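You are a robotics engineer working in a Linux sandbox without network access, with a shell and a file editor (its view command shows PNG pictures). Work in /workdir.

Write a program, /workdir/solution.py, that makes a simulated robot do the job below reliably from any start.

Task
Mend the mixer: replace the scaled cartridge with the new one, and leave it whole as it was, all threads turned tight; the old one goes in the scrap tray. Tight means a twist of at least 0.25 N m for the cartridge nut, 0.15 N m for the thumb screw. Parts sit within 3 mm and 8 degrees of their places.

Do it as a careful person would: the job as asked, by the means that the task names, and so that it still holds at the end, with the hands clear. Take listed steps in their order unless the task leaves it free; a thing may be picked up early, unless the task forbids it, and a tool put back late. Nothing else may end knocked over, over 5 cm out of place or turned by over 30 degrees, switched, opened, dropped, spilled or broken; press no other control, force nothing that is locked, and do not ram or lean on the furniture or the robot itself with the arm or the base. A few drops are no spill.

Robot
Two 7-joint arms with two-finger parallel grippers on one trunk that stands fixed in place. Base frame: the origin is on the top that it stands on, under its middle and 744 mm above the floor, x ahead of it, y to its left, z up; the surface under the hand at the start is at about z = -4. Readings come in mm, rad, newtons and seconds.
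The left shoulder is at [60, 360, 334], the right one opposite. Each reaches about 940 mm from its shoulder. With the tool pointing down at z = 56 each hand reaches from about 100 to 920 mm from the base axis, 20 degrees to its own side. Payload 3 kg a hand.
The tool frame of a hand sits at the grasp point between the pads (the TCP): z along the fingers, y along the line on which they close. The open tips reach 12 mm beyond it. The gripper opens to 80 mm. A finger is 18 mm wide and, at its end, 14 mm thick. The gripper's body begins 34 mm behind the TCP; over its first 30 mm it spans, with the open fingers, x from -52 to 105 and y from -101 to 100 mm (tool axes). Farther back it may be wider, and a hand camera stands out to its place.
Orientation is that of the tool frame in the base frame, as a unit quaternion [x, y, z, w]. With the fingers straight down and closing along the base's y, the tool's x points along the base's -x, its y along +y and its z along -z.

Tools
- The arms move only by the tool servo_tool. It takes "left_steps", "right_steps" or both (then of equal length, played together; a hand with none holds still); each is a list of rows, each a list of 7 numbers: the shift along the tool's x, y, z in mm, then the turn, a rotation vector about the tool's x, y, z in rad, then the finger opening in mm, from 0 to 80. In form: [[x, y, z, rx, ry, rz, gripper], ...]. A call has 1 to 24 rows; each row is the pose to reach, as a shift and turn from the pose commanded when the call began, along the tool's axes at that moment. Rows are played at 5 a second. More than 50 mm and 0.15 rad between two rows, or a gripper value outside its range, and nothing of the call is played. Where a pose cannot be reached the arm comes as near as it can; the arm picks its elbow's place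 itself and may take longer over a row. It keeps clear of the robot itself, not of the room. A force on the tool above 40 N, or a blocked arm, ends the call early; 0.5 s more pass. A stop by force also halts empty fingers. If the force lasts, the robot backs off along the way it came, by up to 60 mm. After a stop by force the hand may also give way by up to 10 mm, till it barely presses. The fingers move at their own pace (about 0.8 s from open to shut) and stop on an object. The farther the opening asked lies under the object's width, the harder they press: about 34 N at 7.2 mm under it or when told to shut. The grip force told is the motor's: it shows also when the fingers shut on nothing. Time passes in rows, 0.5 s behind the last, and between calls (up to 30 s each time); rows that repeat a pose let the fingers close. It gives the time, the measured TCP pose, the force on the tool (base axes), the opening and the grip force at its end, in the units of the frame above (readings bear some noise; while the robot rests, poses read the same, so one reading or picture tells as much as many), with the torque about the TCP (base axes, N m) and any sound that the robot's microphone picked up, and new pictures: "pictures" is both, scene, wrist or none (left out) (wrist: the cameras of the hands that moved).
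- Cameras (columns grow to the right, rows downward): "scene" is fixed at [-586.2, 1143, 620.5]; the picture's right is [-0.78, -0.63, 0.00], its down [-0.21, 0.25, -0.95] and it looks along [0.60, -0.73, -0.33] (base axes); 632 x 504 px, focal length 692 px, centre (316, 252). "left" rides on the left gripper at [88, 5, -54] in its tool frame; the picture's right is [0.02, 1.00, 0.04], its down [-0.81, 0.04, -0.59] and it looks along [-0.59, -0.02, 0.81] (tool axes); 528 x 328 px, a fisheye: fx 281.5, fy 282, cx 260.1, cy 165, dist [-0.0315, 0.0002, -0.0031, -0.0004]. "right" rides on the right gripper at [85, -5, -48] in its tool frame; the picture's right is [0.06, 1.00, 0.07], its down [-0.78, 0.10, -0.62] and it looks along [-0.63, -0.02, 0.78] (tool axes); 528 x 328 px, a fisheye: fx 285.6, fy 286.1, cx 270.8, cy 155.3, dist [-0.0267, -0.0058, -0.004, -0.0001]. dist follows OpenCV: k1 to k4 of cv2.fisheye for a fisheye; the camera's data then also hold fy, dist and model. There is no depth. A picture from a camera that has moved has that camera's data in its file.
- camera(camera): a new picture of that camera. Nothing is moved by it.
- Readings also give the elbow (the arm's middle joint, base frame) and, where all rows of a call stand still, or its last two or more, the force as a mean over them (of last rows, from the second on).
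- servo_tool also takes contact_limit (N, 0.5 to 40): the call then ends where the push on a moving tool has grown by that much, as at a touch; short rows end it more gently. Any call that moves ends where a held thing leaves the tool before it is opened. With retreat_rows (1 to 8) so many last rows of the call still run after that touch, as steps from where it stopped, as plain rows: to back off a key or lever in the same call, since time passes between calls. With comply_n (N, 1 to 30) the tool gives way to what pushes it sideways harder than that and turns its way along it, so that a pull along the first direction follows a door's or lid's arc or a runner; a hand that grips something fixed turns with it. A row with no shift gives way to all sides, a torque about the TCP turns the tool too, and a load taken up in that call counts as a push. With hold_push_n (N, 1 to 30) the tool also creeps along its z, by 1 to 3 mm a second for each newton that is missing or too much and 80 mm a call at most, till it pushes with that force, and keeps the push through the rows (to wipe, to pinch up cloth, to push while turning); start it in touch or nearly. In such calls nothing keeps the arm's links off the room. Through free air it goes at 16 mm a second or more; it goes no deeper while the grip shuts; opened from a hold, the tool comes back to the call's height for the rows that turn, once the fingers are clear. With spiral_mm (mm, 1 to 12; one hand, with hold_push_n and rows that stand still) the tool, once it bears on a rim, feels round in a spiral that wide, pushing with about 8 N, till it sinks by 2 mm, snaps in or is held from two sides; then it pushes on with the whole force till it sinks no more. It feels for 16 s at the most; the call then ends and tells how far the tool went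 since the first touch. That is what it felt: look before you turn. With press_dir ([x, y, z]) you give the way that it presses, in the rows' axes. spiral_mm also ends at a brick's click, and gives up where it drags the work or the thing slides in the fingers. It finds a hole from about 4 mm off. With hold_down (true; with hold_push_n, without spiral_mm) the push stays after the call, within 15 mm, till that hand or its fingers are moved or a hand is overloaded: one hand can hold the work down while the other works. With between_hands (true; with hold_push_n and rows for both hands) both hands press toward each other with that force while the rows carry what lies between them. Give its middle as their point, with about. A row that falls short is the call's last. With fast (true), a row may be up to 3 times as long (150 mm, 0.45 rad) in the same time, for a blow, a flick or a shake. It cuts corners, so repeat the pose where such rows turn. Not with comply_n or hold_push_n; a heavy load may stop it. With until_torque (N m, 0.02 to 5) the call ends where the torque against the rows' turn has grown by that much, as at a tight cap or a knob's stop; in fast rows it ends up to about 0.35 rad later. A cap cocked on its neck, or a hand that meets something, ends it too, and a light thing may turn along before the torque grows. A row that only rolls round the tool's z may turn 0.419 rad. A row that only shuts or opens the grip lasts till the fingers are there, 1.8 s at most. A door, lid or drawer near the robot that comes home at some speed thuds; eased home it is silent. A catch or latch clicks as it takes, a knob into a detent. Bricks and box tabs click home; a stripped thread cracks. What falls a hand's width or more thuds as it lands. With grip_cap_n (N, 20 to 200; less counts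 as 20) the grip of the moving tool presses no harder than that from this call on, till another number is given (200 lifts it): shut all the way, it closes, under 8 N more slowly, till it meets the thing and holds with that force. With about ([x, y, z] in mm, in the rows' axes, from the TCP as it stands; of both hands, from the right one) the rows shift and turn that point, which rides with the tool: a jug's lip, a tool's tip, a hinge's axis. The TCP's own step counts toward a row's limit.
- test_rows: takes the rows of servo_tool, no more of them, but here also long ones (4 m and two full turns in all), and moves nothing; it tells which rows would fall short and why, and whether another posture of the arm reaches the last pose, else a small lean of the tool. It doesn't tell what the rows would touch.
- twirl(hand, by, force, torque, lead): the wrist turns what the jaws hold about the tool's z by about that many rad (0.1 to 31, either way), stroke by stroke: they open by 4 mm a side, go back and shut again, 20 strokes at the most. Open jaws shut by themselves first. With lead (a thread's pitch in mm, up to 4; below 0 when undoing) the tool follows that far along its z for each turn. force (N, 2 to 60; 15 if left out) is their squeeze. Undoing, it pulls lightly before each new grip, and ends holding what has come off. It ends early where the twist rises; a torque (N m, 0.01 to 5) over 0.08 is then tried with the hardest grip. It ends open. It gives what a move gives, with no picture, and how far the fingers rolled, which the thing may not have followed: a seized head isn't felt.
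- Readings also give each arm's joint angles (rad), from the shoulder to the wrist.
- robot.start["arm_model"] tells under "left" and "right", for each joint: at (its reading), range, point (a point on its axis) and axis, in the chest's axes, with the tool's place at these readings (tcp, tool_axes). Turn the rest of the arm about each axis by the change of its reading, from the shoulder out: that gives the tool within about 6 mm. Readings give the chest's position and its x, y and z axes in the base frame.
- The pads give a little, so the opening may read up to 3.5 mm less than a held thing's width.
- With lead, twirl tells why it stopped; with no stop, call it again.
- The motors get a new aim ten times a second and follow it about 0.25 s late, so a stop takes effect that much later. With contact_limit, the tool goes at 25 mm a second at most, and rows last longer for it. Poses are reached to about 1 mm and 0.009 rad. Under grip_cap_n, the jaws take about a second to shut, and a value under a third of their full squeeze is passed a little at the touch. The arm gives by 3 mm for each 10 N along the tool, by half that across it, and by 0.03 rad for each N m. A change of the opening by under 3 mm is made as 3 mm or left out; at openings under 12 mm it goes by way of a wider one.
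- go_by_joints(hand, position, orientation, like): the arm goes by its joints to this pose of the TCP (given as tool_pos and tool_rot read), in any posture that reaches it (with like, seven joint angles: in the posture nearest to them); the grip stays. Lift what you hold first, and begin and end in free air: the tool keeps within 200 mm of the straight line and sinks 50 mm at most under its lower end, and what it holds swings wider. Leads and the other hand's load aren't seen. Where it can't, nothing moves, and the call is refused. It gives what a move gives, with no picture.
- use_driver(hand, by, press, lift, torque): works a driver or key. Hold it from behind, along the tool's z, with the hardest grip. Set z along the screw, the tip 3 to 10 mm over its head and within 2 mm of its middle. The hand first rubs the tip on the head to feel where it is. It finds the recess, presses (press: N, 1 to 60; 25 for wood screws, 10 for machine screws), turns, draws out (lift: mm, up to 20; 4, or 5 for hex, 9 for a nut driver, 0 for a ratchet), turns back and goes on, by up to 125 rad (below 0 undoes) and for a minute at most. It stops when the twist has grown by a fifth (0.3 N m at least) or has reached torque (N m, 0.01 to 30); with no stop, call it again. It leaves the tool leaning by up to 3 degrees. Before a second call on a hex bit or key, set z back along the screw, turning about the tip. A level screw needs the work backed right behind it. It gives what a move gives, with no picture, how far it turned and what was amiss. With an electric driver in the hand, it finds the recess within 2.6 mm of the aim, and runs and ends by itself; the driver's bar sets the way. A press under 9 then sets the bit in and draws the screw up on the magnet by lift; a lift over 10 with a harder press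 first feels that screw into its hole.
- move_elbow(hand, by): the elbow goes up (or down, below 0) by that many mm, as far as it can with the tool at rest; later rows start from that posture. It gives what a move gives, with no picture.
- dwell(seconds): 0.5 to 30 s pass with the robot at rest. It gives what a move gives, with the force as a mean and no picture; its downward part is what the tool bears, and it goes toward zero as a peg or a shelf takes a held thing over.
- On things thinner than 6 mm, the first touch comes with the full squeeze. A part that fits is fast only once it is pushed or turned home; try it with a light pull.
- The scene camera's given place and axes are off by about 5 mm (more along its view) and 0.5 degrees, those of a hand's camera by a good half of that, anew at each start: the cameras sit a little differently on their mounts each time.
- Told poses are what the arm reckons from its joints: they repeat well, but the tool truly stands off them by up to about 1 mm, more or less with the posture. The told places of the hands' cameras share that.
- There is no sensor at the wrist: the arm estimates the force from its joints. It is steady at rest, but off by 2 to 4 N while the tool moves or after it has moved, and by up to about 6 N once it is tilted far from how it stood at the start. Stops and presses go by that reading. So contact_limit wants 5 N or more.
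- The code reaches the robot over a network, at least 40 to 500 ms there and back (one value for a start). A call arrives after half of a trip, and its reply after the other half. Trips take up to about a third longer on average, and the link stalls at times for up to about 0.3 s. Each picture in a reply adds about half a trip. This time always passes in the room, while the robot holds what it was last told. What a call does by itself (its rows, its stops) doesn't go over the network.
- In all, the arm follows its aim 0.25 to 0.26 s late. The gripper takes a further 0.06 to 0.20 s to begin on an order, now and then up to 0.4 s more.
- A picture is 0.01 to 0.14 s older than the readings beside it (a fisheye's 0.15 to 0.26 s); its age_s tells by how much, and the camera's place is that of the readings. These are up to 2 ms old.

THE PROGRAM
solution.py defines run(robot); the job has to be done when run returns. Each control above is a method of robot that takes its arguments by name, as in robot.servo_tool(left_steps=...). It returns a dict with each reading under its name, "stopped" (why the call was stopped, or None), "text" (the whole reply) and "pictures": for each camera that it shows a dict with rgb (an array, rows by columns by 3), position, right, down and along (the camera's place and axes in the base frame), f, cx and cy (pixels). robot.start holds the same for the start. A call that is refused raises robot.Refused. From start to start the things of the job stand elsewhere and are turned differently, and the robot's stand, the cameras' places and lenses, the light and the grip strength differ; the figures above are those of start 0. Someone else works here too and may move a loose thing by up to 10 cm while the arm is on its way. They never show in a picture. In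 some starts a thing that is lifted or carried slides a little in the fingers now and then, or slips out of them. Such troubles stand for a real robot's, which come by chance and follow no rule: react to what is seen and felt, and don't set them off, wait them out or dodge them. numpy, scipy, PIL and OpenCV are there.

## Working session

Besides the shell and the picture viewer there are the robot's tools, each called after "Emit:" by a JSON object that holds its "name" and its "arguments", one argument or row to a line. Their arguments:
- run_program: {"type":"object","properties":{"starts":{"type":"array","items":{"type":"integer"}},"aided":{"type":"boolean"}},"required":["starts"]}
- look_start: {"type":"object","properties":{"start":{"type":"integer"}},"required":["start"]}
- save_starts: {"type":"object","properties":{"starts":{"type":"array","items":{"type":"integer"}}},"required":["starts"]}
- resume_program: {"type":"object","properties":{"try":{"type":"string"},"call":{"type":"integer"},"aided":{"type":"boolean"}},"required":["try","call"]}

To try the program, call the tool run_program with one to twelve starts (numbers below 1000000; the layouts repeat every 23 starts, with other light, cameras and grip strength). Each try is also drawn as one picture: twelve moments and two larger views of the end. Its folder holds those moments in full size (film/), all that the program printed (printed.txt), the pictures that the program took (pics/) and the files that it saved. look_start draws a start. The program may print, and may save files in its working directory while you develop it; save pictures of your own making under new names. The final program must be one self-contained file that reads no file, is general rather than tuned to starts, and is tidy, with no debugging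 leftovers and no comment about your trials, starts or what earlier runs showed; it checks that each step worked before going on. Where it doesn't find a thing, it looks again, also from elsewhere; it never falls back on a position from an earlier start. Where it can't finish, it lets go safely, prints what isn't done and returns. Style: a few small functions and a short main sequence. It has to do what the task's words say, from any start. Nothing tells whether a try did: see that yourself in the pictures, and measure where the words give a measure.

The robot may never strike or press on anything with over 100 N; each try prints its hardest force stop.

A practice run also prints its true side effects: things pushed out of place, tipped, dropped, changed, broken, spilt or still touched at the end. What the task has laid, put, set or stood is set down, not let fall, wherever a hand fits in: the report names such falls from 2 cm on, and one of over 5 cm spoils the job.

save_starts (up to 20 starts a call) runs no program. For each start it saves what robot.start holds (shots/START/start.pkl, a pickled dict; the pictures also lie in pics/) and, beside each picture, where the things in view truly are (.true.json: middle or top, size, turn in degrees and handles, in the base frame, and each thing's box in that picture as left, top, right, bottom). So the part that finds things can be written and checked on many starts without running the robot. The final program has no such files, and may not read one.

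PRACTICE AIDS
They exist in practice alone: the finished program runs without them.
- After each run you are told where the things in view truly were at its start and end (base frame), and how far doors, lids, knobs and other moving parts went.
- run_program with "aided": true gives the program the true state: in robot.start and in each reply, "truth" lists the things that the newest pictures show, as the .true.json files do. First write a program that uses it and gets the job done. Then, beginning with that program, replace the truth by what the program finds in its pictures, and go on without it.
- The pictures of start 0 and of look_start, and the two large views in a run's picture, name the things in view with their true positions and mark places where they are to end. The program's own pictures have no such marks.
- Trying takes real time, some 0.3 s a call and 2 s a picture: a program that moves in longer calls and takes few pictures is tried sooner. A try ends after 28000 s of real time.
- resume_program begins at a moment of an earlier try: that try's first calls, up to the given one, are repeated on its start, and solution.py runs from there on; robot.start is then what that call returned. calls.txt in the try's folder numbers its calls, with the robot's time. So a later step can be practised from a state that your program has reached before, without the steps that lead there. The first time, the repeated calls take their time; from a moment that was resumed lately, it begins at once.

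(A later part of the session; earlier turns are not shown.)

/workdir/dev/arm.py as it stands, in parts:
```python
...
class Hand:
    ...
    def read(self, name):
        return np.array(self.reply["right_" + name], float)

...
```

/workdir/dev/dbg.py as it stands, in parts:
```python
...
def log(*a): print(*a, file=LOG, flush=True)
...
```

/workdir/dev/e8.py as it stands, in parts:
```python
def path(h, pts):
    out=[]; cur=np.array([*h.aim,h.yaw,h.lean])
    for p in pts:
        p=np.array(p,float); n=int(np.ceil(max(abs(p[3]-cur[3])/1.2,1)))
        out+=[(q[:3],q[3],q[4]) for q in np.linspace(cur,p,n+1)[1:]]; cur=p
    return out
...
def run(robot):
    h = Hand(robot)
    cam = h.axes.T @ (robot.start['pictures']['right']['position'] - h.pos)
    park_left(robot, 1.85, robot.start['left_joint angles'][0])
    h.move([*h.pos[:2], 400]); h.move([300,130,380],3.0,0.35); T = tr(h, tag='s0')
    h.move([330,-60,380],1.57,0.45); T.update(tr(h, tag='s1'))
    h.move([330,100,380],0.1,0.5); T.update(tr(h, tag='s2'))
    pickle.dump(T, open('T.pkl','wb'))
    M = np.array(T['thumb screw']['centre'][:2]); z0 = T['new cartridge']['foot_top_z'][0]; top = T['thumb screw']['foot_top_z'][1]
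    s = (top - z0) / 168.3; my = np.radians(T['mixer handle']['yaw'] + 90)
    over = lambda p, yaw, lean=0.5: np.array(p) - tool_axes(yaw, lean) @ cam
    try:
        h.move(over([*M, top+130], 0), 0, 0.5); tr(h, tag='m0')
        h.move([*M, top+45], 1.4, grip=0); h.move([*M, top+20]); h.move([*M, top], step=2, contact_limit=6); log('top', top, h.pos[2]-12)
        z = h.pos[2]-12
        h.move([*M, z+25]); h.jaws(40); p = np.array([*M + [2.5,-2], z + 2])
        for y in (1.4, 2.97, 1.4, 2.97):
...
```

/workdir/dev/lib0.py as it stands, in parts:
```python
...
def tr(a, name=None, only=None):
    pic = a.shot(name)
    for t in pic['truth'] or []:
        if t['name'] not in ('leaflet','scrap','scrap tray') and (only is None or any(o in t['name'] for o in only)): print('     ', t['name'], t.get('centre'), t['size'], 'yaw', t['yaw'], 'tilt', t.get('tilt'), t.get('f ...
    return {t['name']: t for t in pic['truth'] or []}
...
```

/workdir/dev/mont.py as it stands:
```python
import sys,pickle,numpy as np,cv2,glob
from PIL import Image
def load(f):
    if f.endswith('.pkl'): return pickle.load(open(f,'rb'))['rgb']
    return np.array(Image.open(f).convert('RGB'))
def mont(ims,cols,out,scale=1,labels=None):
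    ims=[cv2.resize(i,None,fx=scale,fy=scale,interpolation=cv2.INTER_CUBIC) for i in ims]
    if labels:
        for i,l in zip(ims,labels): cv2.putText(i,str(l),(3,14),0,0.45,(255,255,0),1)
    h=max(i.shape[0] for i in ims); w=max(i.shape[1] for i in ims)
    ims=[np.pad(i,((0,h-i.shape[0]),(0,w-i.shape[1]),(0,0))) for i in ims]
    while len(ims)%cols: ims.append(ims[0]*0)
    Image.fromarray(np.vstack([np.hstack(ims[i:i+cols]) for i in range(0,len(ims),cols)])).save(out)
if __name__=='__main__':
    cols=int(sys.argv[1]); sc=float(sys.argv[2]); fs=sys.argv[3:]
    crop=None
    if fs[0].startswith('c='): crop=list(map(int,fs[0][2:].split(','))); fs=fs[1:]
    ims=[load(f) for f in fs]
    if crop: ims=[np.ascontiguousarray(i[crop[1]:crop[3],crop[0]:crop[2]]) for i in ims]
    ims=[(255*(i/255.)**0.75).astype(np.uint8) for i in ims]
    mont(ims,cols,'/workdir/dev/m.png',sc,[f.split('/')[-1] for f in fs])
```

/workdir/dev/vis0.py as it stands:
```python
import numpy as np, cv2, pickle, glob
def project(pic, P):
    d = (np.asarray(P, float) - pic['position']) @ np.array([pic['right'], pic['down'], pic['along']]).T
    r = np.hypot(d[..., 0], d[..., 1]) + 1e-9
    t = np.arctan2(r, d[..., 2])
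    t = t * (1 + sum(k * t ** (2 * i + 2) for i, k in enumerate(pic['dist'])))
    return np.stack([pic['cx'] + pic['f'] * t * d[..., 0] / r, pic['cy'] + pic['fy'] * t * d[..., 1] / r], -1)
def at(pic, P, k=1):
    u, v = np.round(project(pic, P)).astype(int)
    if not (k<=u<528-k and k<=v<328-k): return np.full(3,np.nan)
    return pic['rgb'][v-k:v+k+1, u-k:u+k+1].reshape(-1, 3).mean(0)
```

View /workdir/dev/m.png

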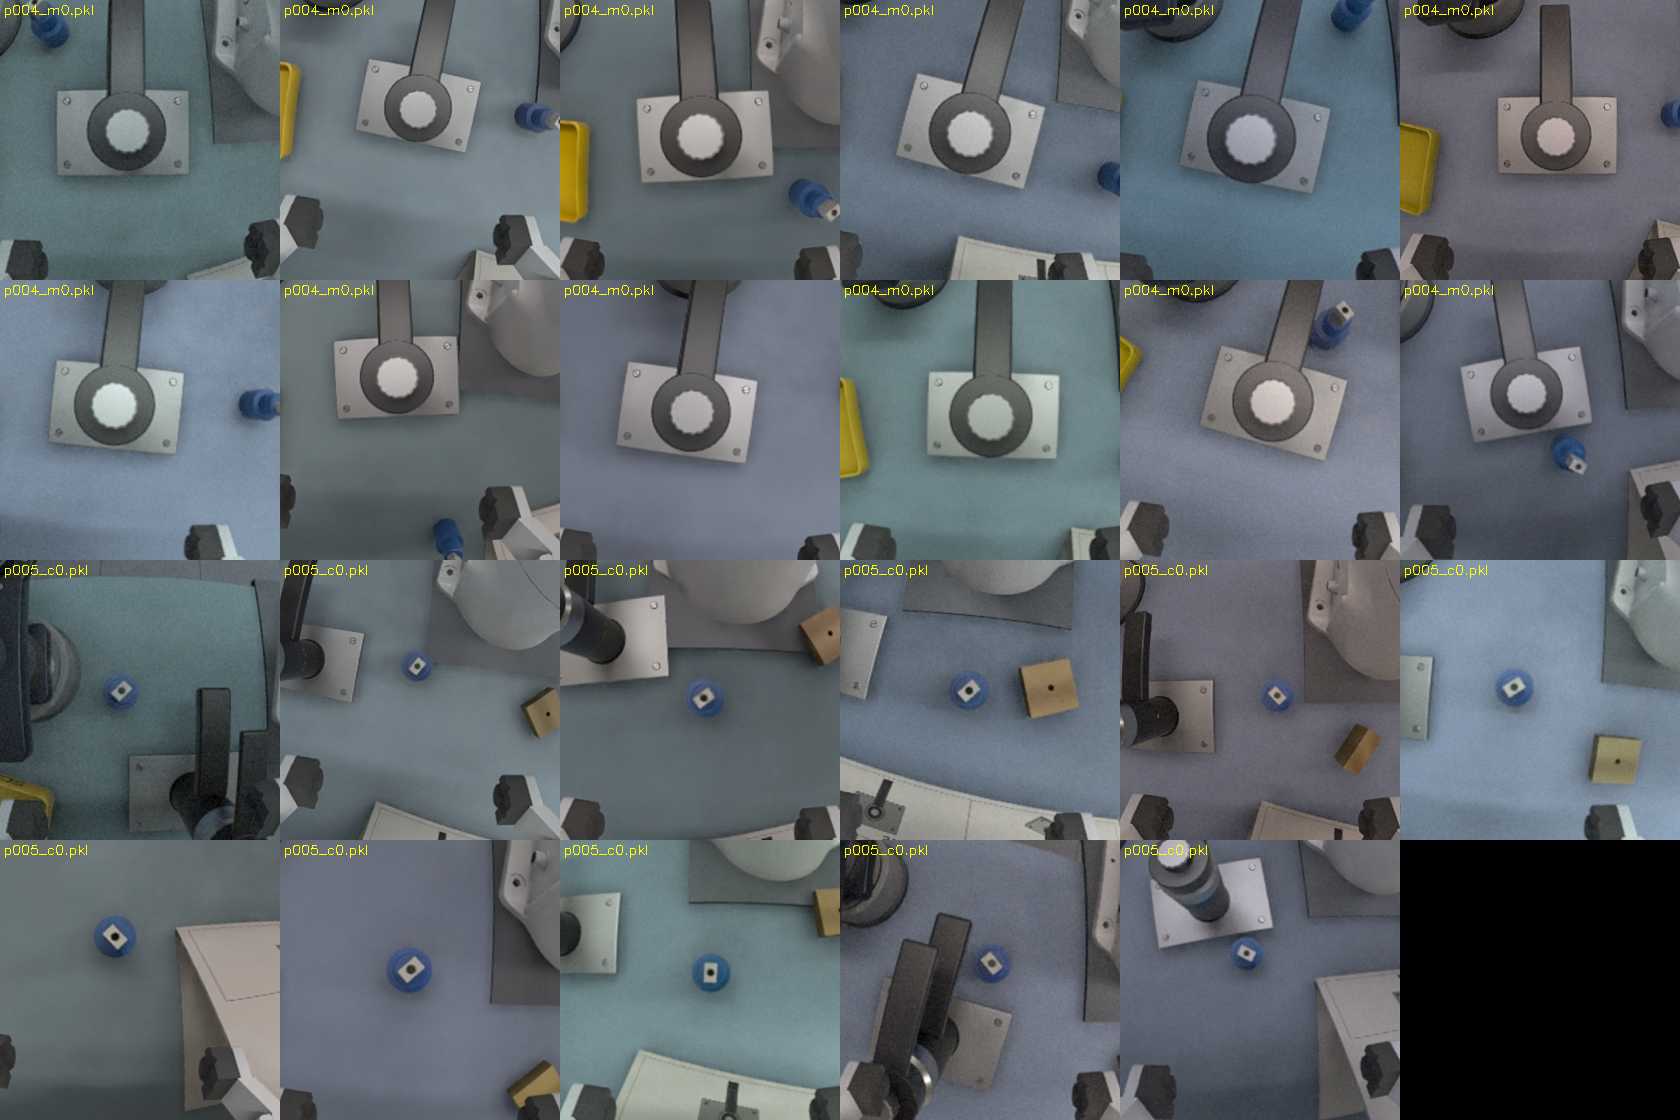

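```bash
cd /workdir && cat > dev/t1.py <<'E'
import sys; sys.path.insert(0,'dev')
from vis0 import *
from mont import mont
np.set_printoptions(precision=2,suppress=True,linewidth=200)
def grid(centre, half, step):
    a = np.arange(-half, half + step / 2, step)
    return np.stack(np.meshgrid(centre[0] + a, centre[1] + a, indexing='ij'), -1)
def flat(pic, xy, z):
    uv = project(pic, np.dstack([xy, np.full(xy.shape[:2], z)])).astype(np.float32)
    im = np.log(cv2.GaussianBlur(pic['rgb'].astype(np.float32), (0,0), 0.8) + 8)
    return cv2.remap(im, uv, None, cv2.INTER_LINEAR, borderMode=cv2.BORDER_REPLICATE)
if __name__=='__main__':
    ims=[]
    for d in sorted(glob.glob('runs/018_start*'))[:8:2]:
        G = grid((250,0), 500, 3)
        for f in sorted(glob.glob(d+'/p00[123]*.pkl')):
            p=pickle.load(open(f,'rb')); im=flat(p,G,-5)
            ims.append(np.clip((np.exp(im)-8)*1.3,0,255).astype(np.uint8)[::-1,::-1][40:-60].copy())
    mont(ims,3,'dev/m.png',1.3)
E
python3 dev/t1.py
```

```text
(no output)
```

View /workdir/dev/m.png

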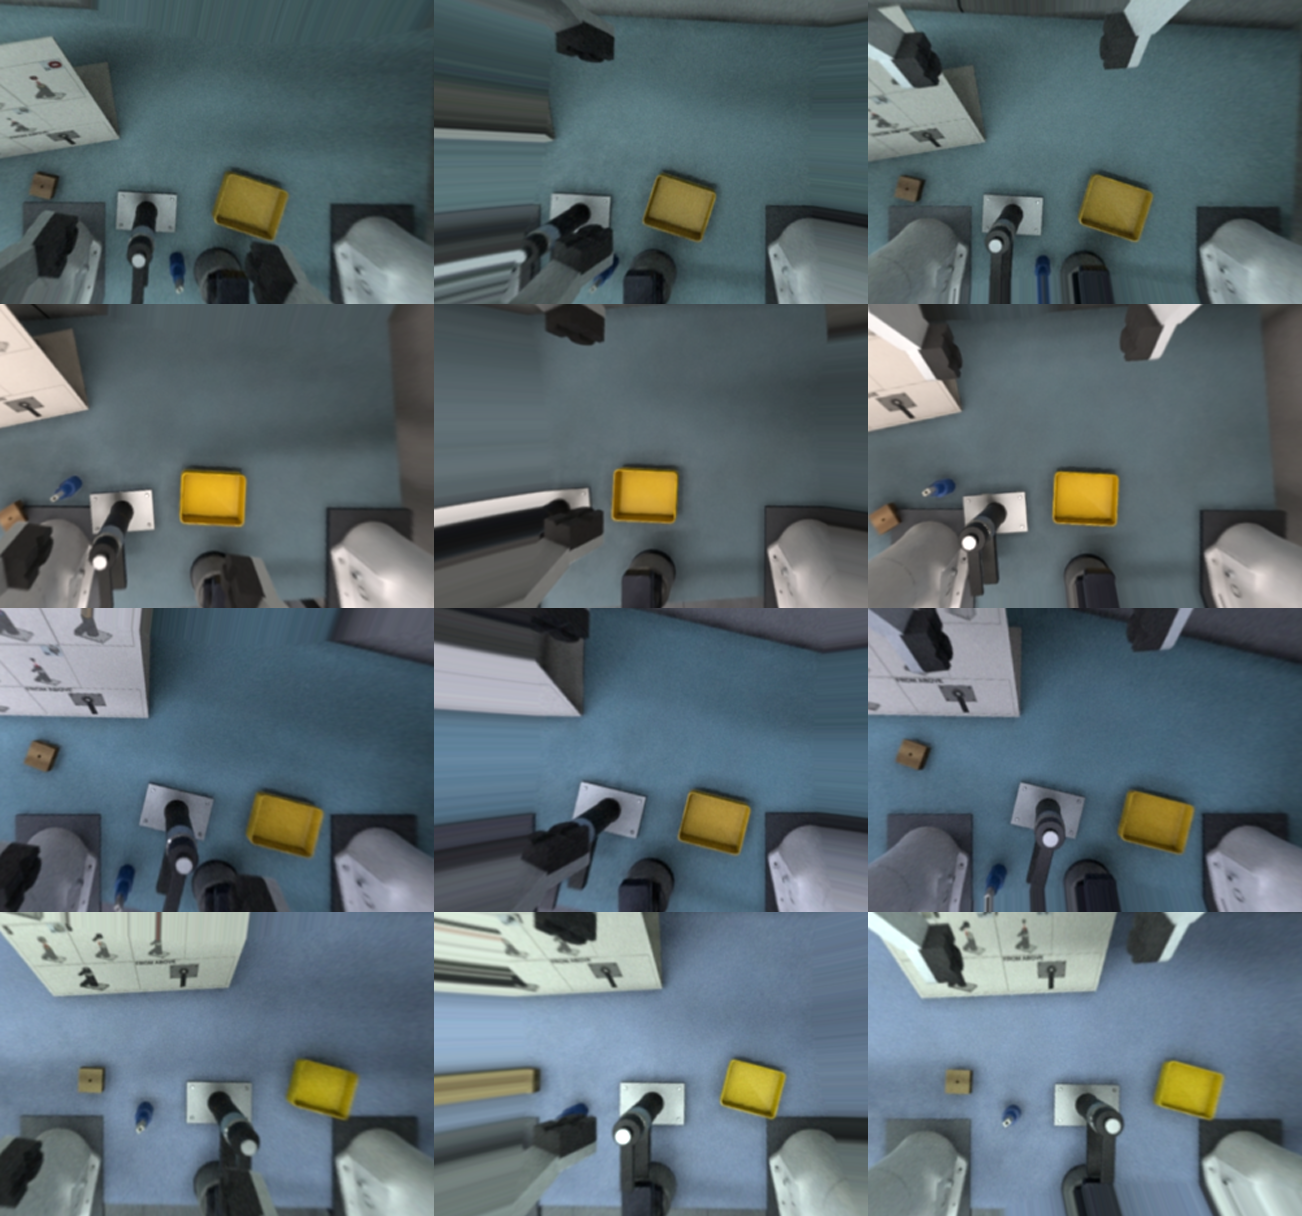

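```bash
cd /workdir && cat > dev/see.py <<'E'
def project(picture, points):
    """Fisheye pixels of points given in the base frame."""
    ray = (points - picture["position"]) @ np.array([picture[k] for k in ("right", "down", "along")]).T
    aside = np.linalg.norm(ray[..., :2], axis=-1, keepdims=True) + 1e-9
    angle = np.arctan2(aside, ray[..., 2:])
    angle = angle * np.polyval([*picture["dist"][::-1], 1.0], angle ** 2)
    return ray[..., :2] / aside * angle * [picture["f"], picture["fy"]] + [picture["cx"], picture["cy"]]


class Map:
    """A picture laid out on the level plane at height z, in log colours; rows run along x."""

    def __init__(self, picture, centre, half, z, step):
        ticks = np.arange(-half, half + step / 2, step)
        self.step = step
        self.xy = np.stack(np.meshgrid(centre[0] + ticks, centre[1] + ticks, indexing="ij"), -1)
        pixels = project(picture, np.insert(self.xy, 2, z, -1)).astype(np.float32)
        rgb = np.log(cv2.GaussianBlur(np.float32(picture["rgb"]), (0, 0), 0.8) + 8)
        self.colour = cv2.remap(rgb, pixels, None, cv2.INTER_LINEAR, borderMode=cv2.BORDER_REPLICATE)
        self.shown = np.all((pixels > [25, 1]) & (pixels < [rgb.shape[1] - 25, picture["fingers"]]), -1)

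    def tint(self, weights, table):
        return (self.colour - table) @ np.array(weights, float)

    def band(self, values, inner, outer):
        """Mean of the values over a ring round each cell."""
        n = int(outer / self.step) + 1
        radius = np.hypot(*np.mgrid[-n:n + 1, -n:n + 1]) * self.step
        kernel = np.clip(np.minimum(radius - inner, outer - radius) / self.step + 0.5, 0, 1)
        return cv2.filter2D(values, -1, kernel / kernel.sum())

    def edges(self, blur):
        smooth = cv2.GaussianBlur(self.colour, (0, 0), blur / self.step)
        return np.stack(np.gradient(smooth, self.step, axis=(0, 1)), -1)

    def depth(self, mask):
        """Distance of each cell from the nearest one outside the mask."""
        return cv2.distanceTransform(np.uint8(mask), cv2.DIST_L2, 5) * self.step

    def peak(self, score):
        best = np.argmax(np.where(self.shown, score, -np.inf))
        return float(score.flat[best]), self.xy.reshape(-1, 2)[best]
E
cat > dev/t2.py <<'E'
import sys,pickle,glob,numpy as np,cv2,time; sys.path.insert(0,'dev')
from mont import mont
exec(open('dev/see.py').read())
np.set_printoptions(precision=2,suppress=True,linewidth=200)
def load(f):
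    p=pickle.load(open(f,'rb'))
    for k in ('position','right','down','along','dist'): p[k]=np.array(p[k],float)
    p['fingers']=326
    return p
sets=[(d,[d+'/p001_s0.pkl',d+'/p003_s2.pkl']) for d in sorted(glob.glob('runs/018_start*'))]
sets+=[(d,[d+'/v0.pkl',d+'/v2.pkl']) for d in sorted(glob.glob('runs/013_start*'))]
sets+=[(d,[d+'/p001_v0.pkl',d+'/p002_v2.pkl']) for d in sorted(glob.glob('runs/016_start*'))]
ims=[]
LUM,BLUE,YEL=(1/3,1/3,1/3),(-1,0,1),(.5,.5,-1)
for d,fs in sets:
    ps=[load(f) for f in fs]
    try: T=pickle.load(open(d+'/T.pkl','rb'))
    except: T={t['name']:t for p in ps for t in p['truth']}
    t0=time.time()
    maps=[Map(p,(250,0),450,-4,3) for p in ps]
    table=np.median(np.concatenate([m.colour[m.shown&(np.abs(m.xy-[300,-50]).max(-1)<200)] for m in maps]),0)
    best=[]
    for z in range(130,205,4):
        ms=[Map(p,(200,100),250,z,2) for p in ps]
        sc=np.min([m.band(m.tint(LUM,table),0,9)-m.band(m.tint(LUM,table),13,19) for m in ms],0)
        s,xy=ms[0].peak(sc); sc[np.linalg.norm(ms[0].xy-T['thumb screw']['centre'][:2],axis=-1)<30]=0
        best.append((s,z,xy,ms[0].peak(sc)[0]))
    s,z,xy,_=max(best,key=lambda b:b[0]); second=max(b[3] for b in best)
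    o='%s screw %.2f/%.2f err %s %+.0f'%(d[5:],s,second,xy-T['thumb screw']['centre'][:2],z-T['thumb screw']['foot_top_z'][1])
    for p in ps:
        m=Map(p,(200,100),350,25,2); b=m.band(m.tint(BLUE,table),0,16); s,xy=m.peak(b); b[np.linalg.norm(m.xy-T['new cartridge']['centre'][:2],axis=-1)<60]=0
        o+=' | blue %.2f/%.2f e%.0f'%(s,m.peak(b)[0],np.linalg.norm(xy-T['new cartridge']['centre'][:2]))
    m=Map(ps[0],(200,0),350,20,2); y=m.tint(YEL,table); s,xy=m.peak(cv2.GaussianBlur(m.depth((y>0.6)&m.shown),(0,0),4))
    tt=T.get('scrap tray',{}).get('centre') or T['scrap']['top']
    o+=' | tray %.0f e%.0f y%.2f'%(s,np.linalg.norm(xy-tt[:2]),np.percentile(y[np.linalg.norm(m.xy-xy,axis=-1)<40],5))
    E=[np.linalg.norm(m.edges(3),axis=-1).max(-1) for m in maps]
    sel=np.abs(maps[0].xy-[380,-200]).max(-1)<80
    o+=' | noise %.4f'%min(e[sel].max() for e in E)
    cl=np.max([m.depth((e<0.012)&m.shown) for m,e in zip(maps,E)],0)
    bare=maps[0].depth(cl<45)<45
    im=np.clip((np.exp(maps[0].colour)-8)*1.3,0,255).astype(np.uint8); im[bare,1]=200; im[E[0]>0.012]=[255,0,0]
    ims.append(im[::-1,::-1][:-40].copy()); print(o,'%.1fs'%(time.time()-t0))
mont(ims,8,'dev/m.png',0.7)
E
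python3 dev/t2.py
```

```text
018_start115 screw 0.83/0.57 err [-12.   4.] -25 | blue 0.81/0.05 e8 | blue 0.68/0.05 e6 | tray 52 e4 y0.91 | noise 0.0099 0.7s
018_start116 screw 0.84/0.43 err [4. 0.] +8 | blue 0.54/0.09 e4 | blue 0.45/0.07 e11 | tray 56 e5 y1.28 | noise 0.0036 0.7s
018_start119 screw 0.90/0.66 err [-9.  6.] -21 | blue 0.71/0.05 e10 | blue 0.72/0.05 e18 | tray 54 e8 y1.46 | noise 0.0053 0.7s
018_start121 screw 0.90/0.49 err [-2.  2.] -15 | blue 0.60/0.08 e9 | blue 0.60/0.08 e12 | tray 50 e8 y1.41 | noise 0.0076 0.7s
018_start122 screw 0.91/0.56 err [1. 0.] +8 | blue 0.75/0.06 e14 | blue 0.73/0.07 e6 | tray 52 e12 y1.39 | noise 0.0096 0.7s
018_start124 screw 1.04/0.66 err [-7.  0.] -17 | blue 0.72/0.05 e9 | blue 0.55/0.05 e9 | tray 48 e8 y1.33 | noise 0.0065 0.7s
018_start125 screw 1.03/0.69 err [-7. -6.] -17 | blue 0.58/0.07 e12 | blue 0.38/0.07 e5 | tray 47 e5 y1.54 | noise 0.0163 0.7s
018_start126 screw 1.29/0.68 err [3. 0.] +3 | blue 0.60/0.06 e8 | blue 0.67/0.06 e9 | tray 51 e3 y1.19 | noise 0.0034 0.7s
018_start128 screw 0.70/0.70 err [ -46. -145.] +2 | blue 0.80/0.05 e7 | blue 0.59/0.05 e4 | tray 46 e24 y2.11 | noise 0.0034 0.7s
018_start130 screw 0.90/0.61 err [-5. -1.] -7 | blue 0.89/0.05 e7 | blue 0.90/0.06 e11 | tray 55 e6 y1.40 | noise 0.0095 0.7s
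018_start131 screw 1.05/0.71 err [1. 1.] -3 | blue 0.74/0.07 e10 | blue 0.62/0.09 e12 | tray 50 e6 y1.84 | noise 0.0088 0.7s
018_start136 screw 0.89/0.65 err [-9.  5.] -16 | blue 0.55/0.10 e10 | blue 0.41/0.05 e7 | tray 56 e4 y1.36 | noise 0.0056 0.7s
013_start24 screw 0.76/0.44 err [-2.  2.] -4 | blue 0.56/0.07 e10 | blue 0.74/0.06 e7 | tray 55 e4 y1.21 | noise 0.0062 0.7s
013_start26 screw 1.06/0.50 err [-7.  1.] -15 | blue 0.48/0.05 e6 | blue 0.65/0.05 e10 | tray 39 e23 y1.13 | noise 0.0073 0.7s
013_start27 screw 1.14/0.49 err [-13.   6.] -21 | blue 0.82/0.05 e10 | blue 0.85/0.05 e11 | tray 52 e3 y1.12 | noise 0.0046 0.7s
013_start28 screw 0.99/0.48 err [-10.   2.] -19 | blue 0.62/0.06 e11 | blue 0.43/0.07 e6 | tray 51 e6 y1.95 | noise 0.0062 0.7s
013_start29 screw 0.76/0.38 err [ 4. -2.] +9 | blue 0.80/0.09 e13 | blue 0.76/0.09 e4 | tray 50 e6 y1.62 | noise 0.0052 0.7s
013_start30 screw 0.87/0.39 err [15.  2.] +24 | blue 0.73/0.10 e13 | blue 0.83/0.10 e6 | tray 49 e15 y1.86 | noise 0.0082 0.7s
013_start34 screw 1.17/0.49 err [-3.  2.] -9 | blue 0.49/0.04 e11 | blue 0.43/0.04 e8 | tray 49 e1 y0.90 | noise 0.0041 0.7s
013_start35 screw 0.95/0.59 err [1. 0.] +3 | blue 0.34/0.07 e9 | blue 0.39/0.08 e9 | tray 46 e4 y1.20 | noise 0.0032 0.7s
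013_start39 screw 1.01/0.32 err [-1. -1.] -7 | blue 0.66/0.05 e13 | blue 0.77/0.04 e9 | tray 50 e8 y1.64 | noise 0.0040 0.7s
013_start41 screw 1.01/0.50 err [4. 1.] +9 | blue 0.53/0.07 e9 | blue 0.47/0.06 e9 | tray 52 e4 y1.66 | noise 0.0056 0.6s
013_start44 screw 0.91/0.59 err [-15.   1.] -20 | blue 0.31/0.06 e4 | blue 0.46/0.08 e14 | tray 55 e4 y1.12 | noise 0.0076 0.6s
013_start45 screw 1.14/0.47 err [-9.  6.] -18 | blue 0.51/0.05 e6 | blue 0.45/0.04 e11 | tray 48 e2 y1.40 | noise 0.0048 0.6s
016_start51 screw 1.13/0.61 err [-6. -2.] +1 | blue 0.76/0.03 e6 | blue 0.71/0.03 e5 | tray 52 e8 y1.11 | noise 0.0043 0.7s
016_start61 screw 0.92/0.41 err [-7. -1.] -19 | blue 0.78/0.07 e11 | blue 0.88/0.10 e11 | tray 53 e4 y1.72 | noise 0.0077 0.6s
016_start64 screw 1.03/0.66 err [-6.  1.] -7 | blue 0.63/0.06 e11 | blue 0.60/0.05 e10 | tray 51 e4 y0.91 | noise 0.0041 0.7s
016_start65 screw 1.09/0.46 err [-2.  1.] -8 | blue 0.56/0.06 e8 | blue 0.76/0.10 e10 | tray 50 e15 y1.38 | noise 0.0056 0.7s
016_start68 screw 1.00/0.55 err [-19.  12.] -38 | blue 0.56/0.04 e11 | blue 0.60/0.04 e13 | tray 48 e7 y1.15 | noise 0.0040 0.6s
016_start74 screw 1.02/0.62 err [ 2. -2.] +1 | blue 0.59/0.04 e6 | blue 0.58/0.03 e7 | tray 50 e2 y1.29 | noise 0.0064 0.6s
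016_start91 screw 1.11/0.51 err [-5.  4.] -14 | blue 0.52/0.05 e8 | blue 0.53/0.04 e9 | tray 48 e2 y1.39 | noise 0.0067 0.6s
016_start97 screw 1.04/0.67 err [-8.  2.] -11 | blue 0.82/0.04 e7 | blue 0.75/0.03 e7 | tray 51 e6 y1.25 | noise 0.0067 0.6s
```

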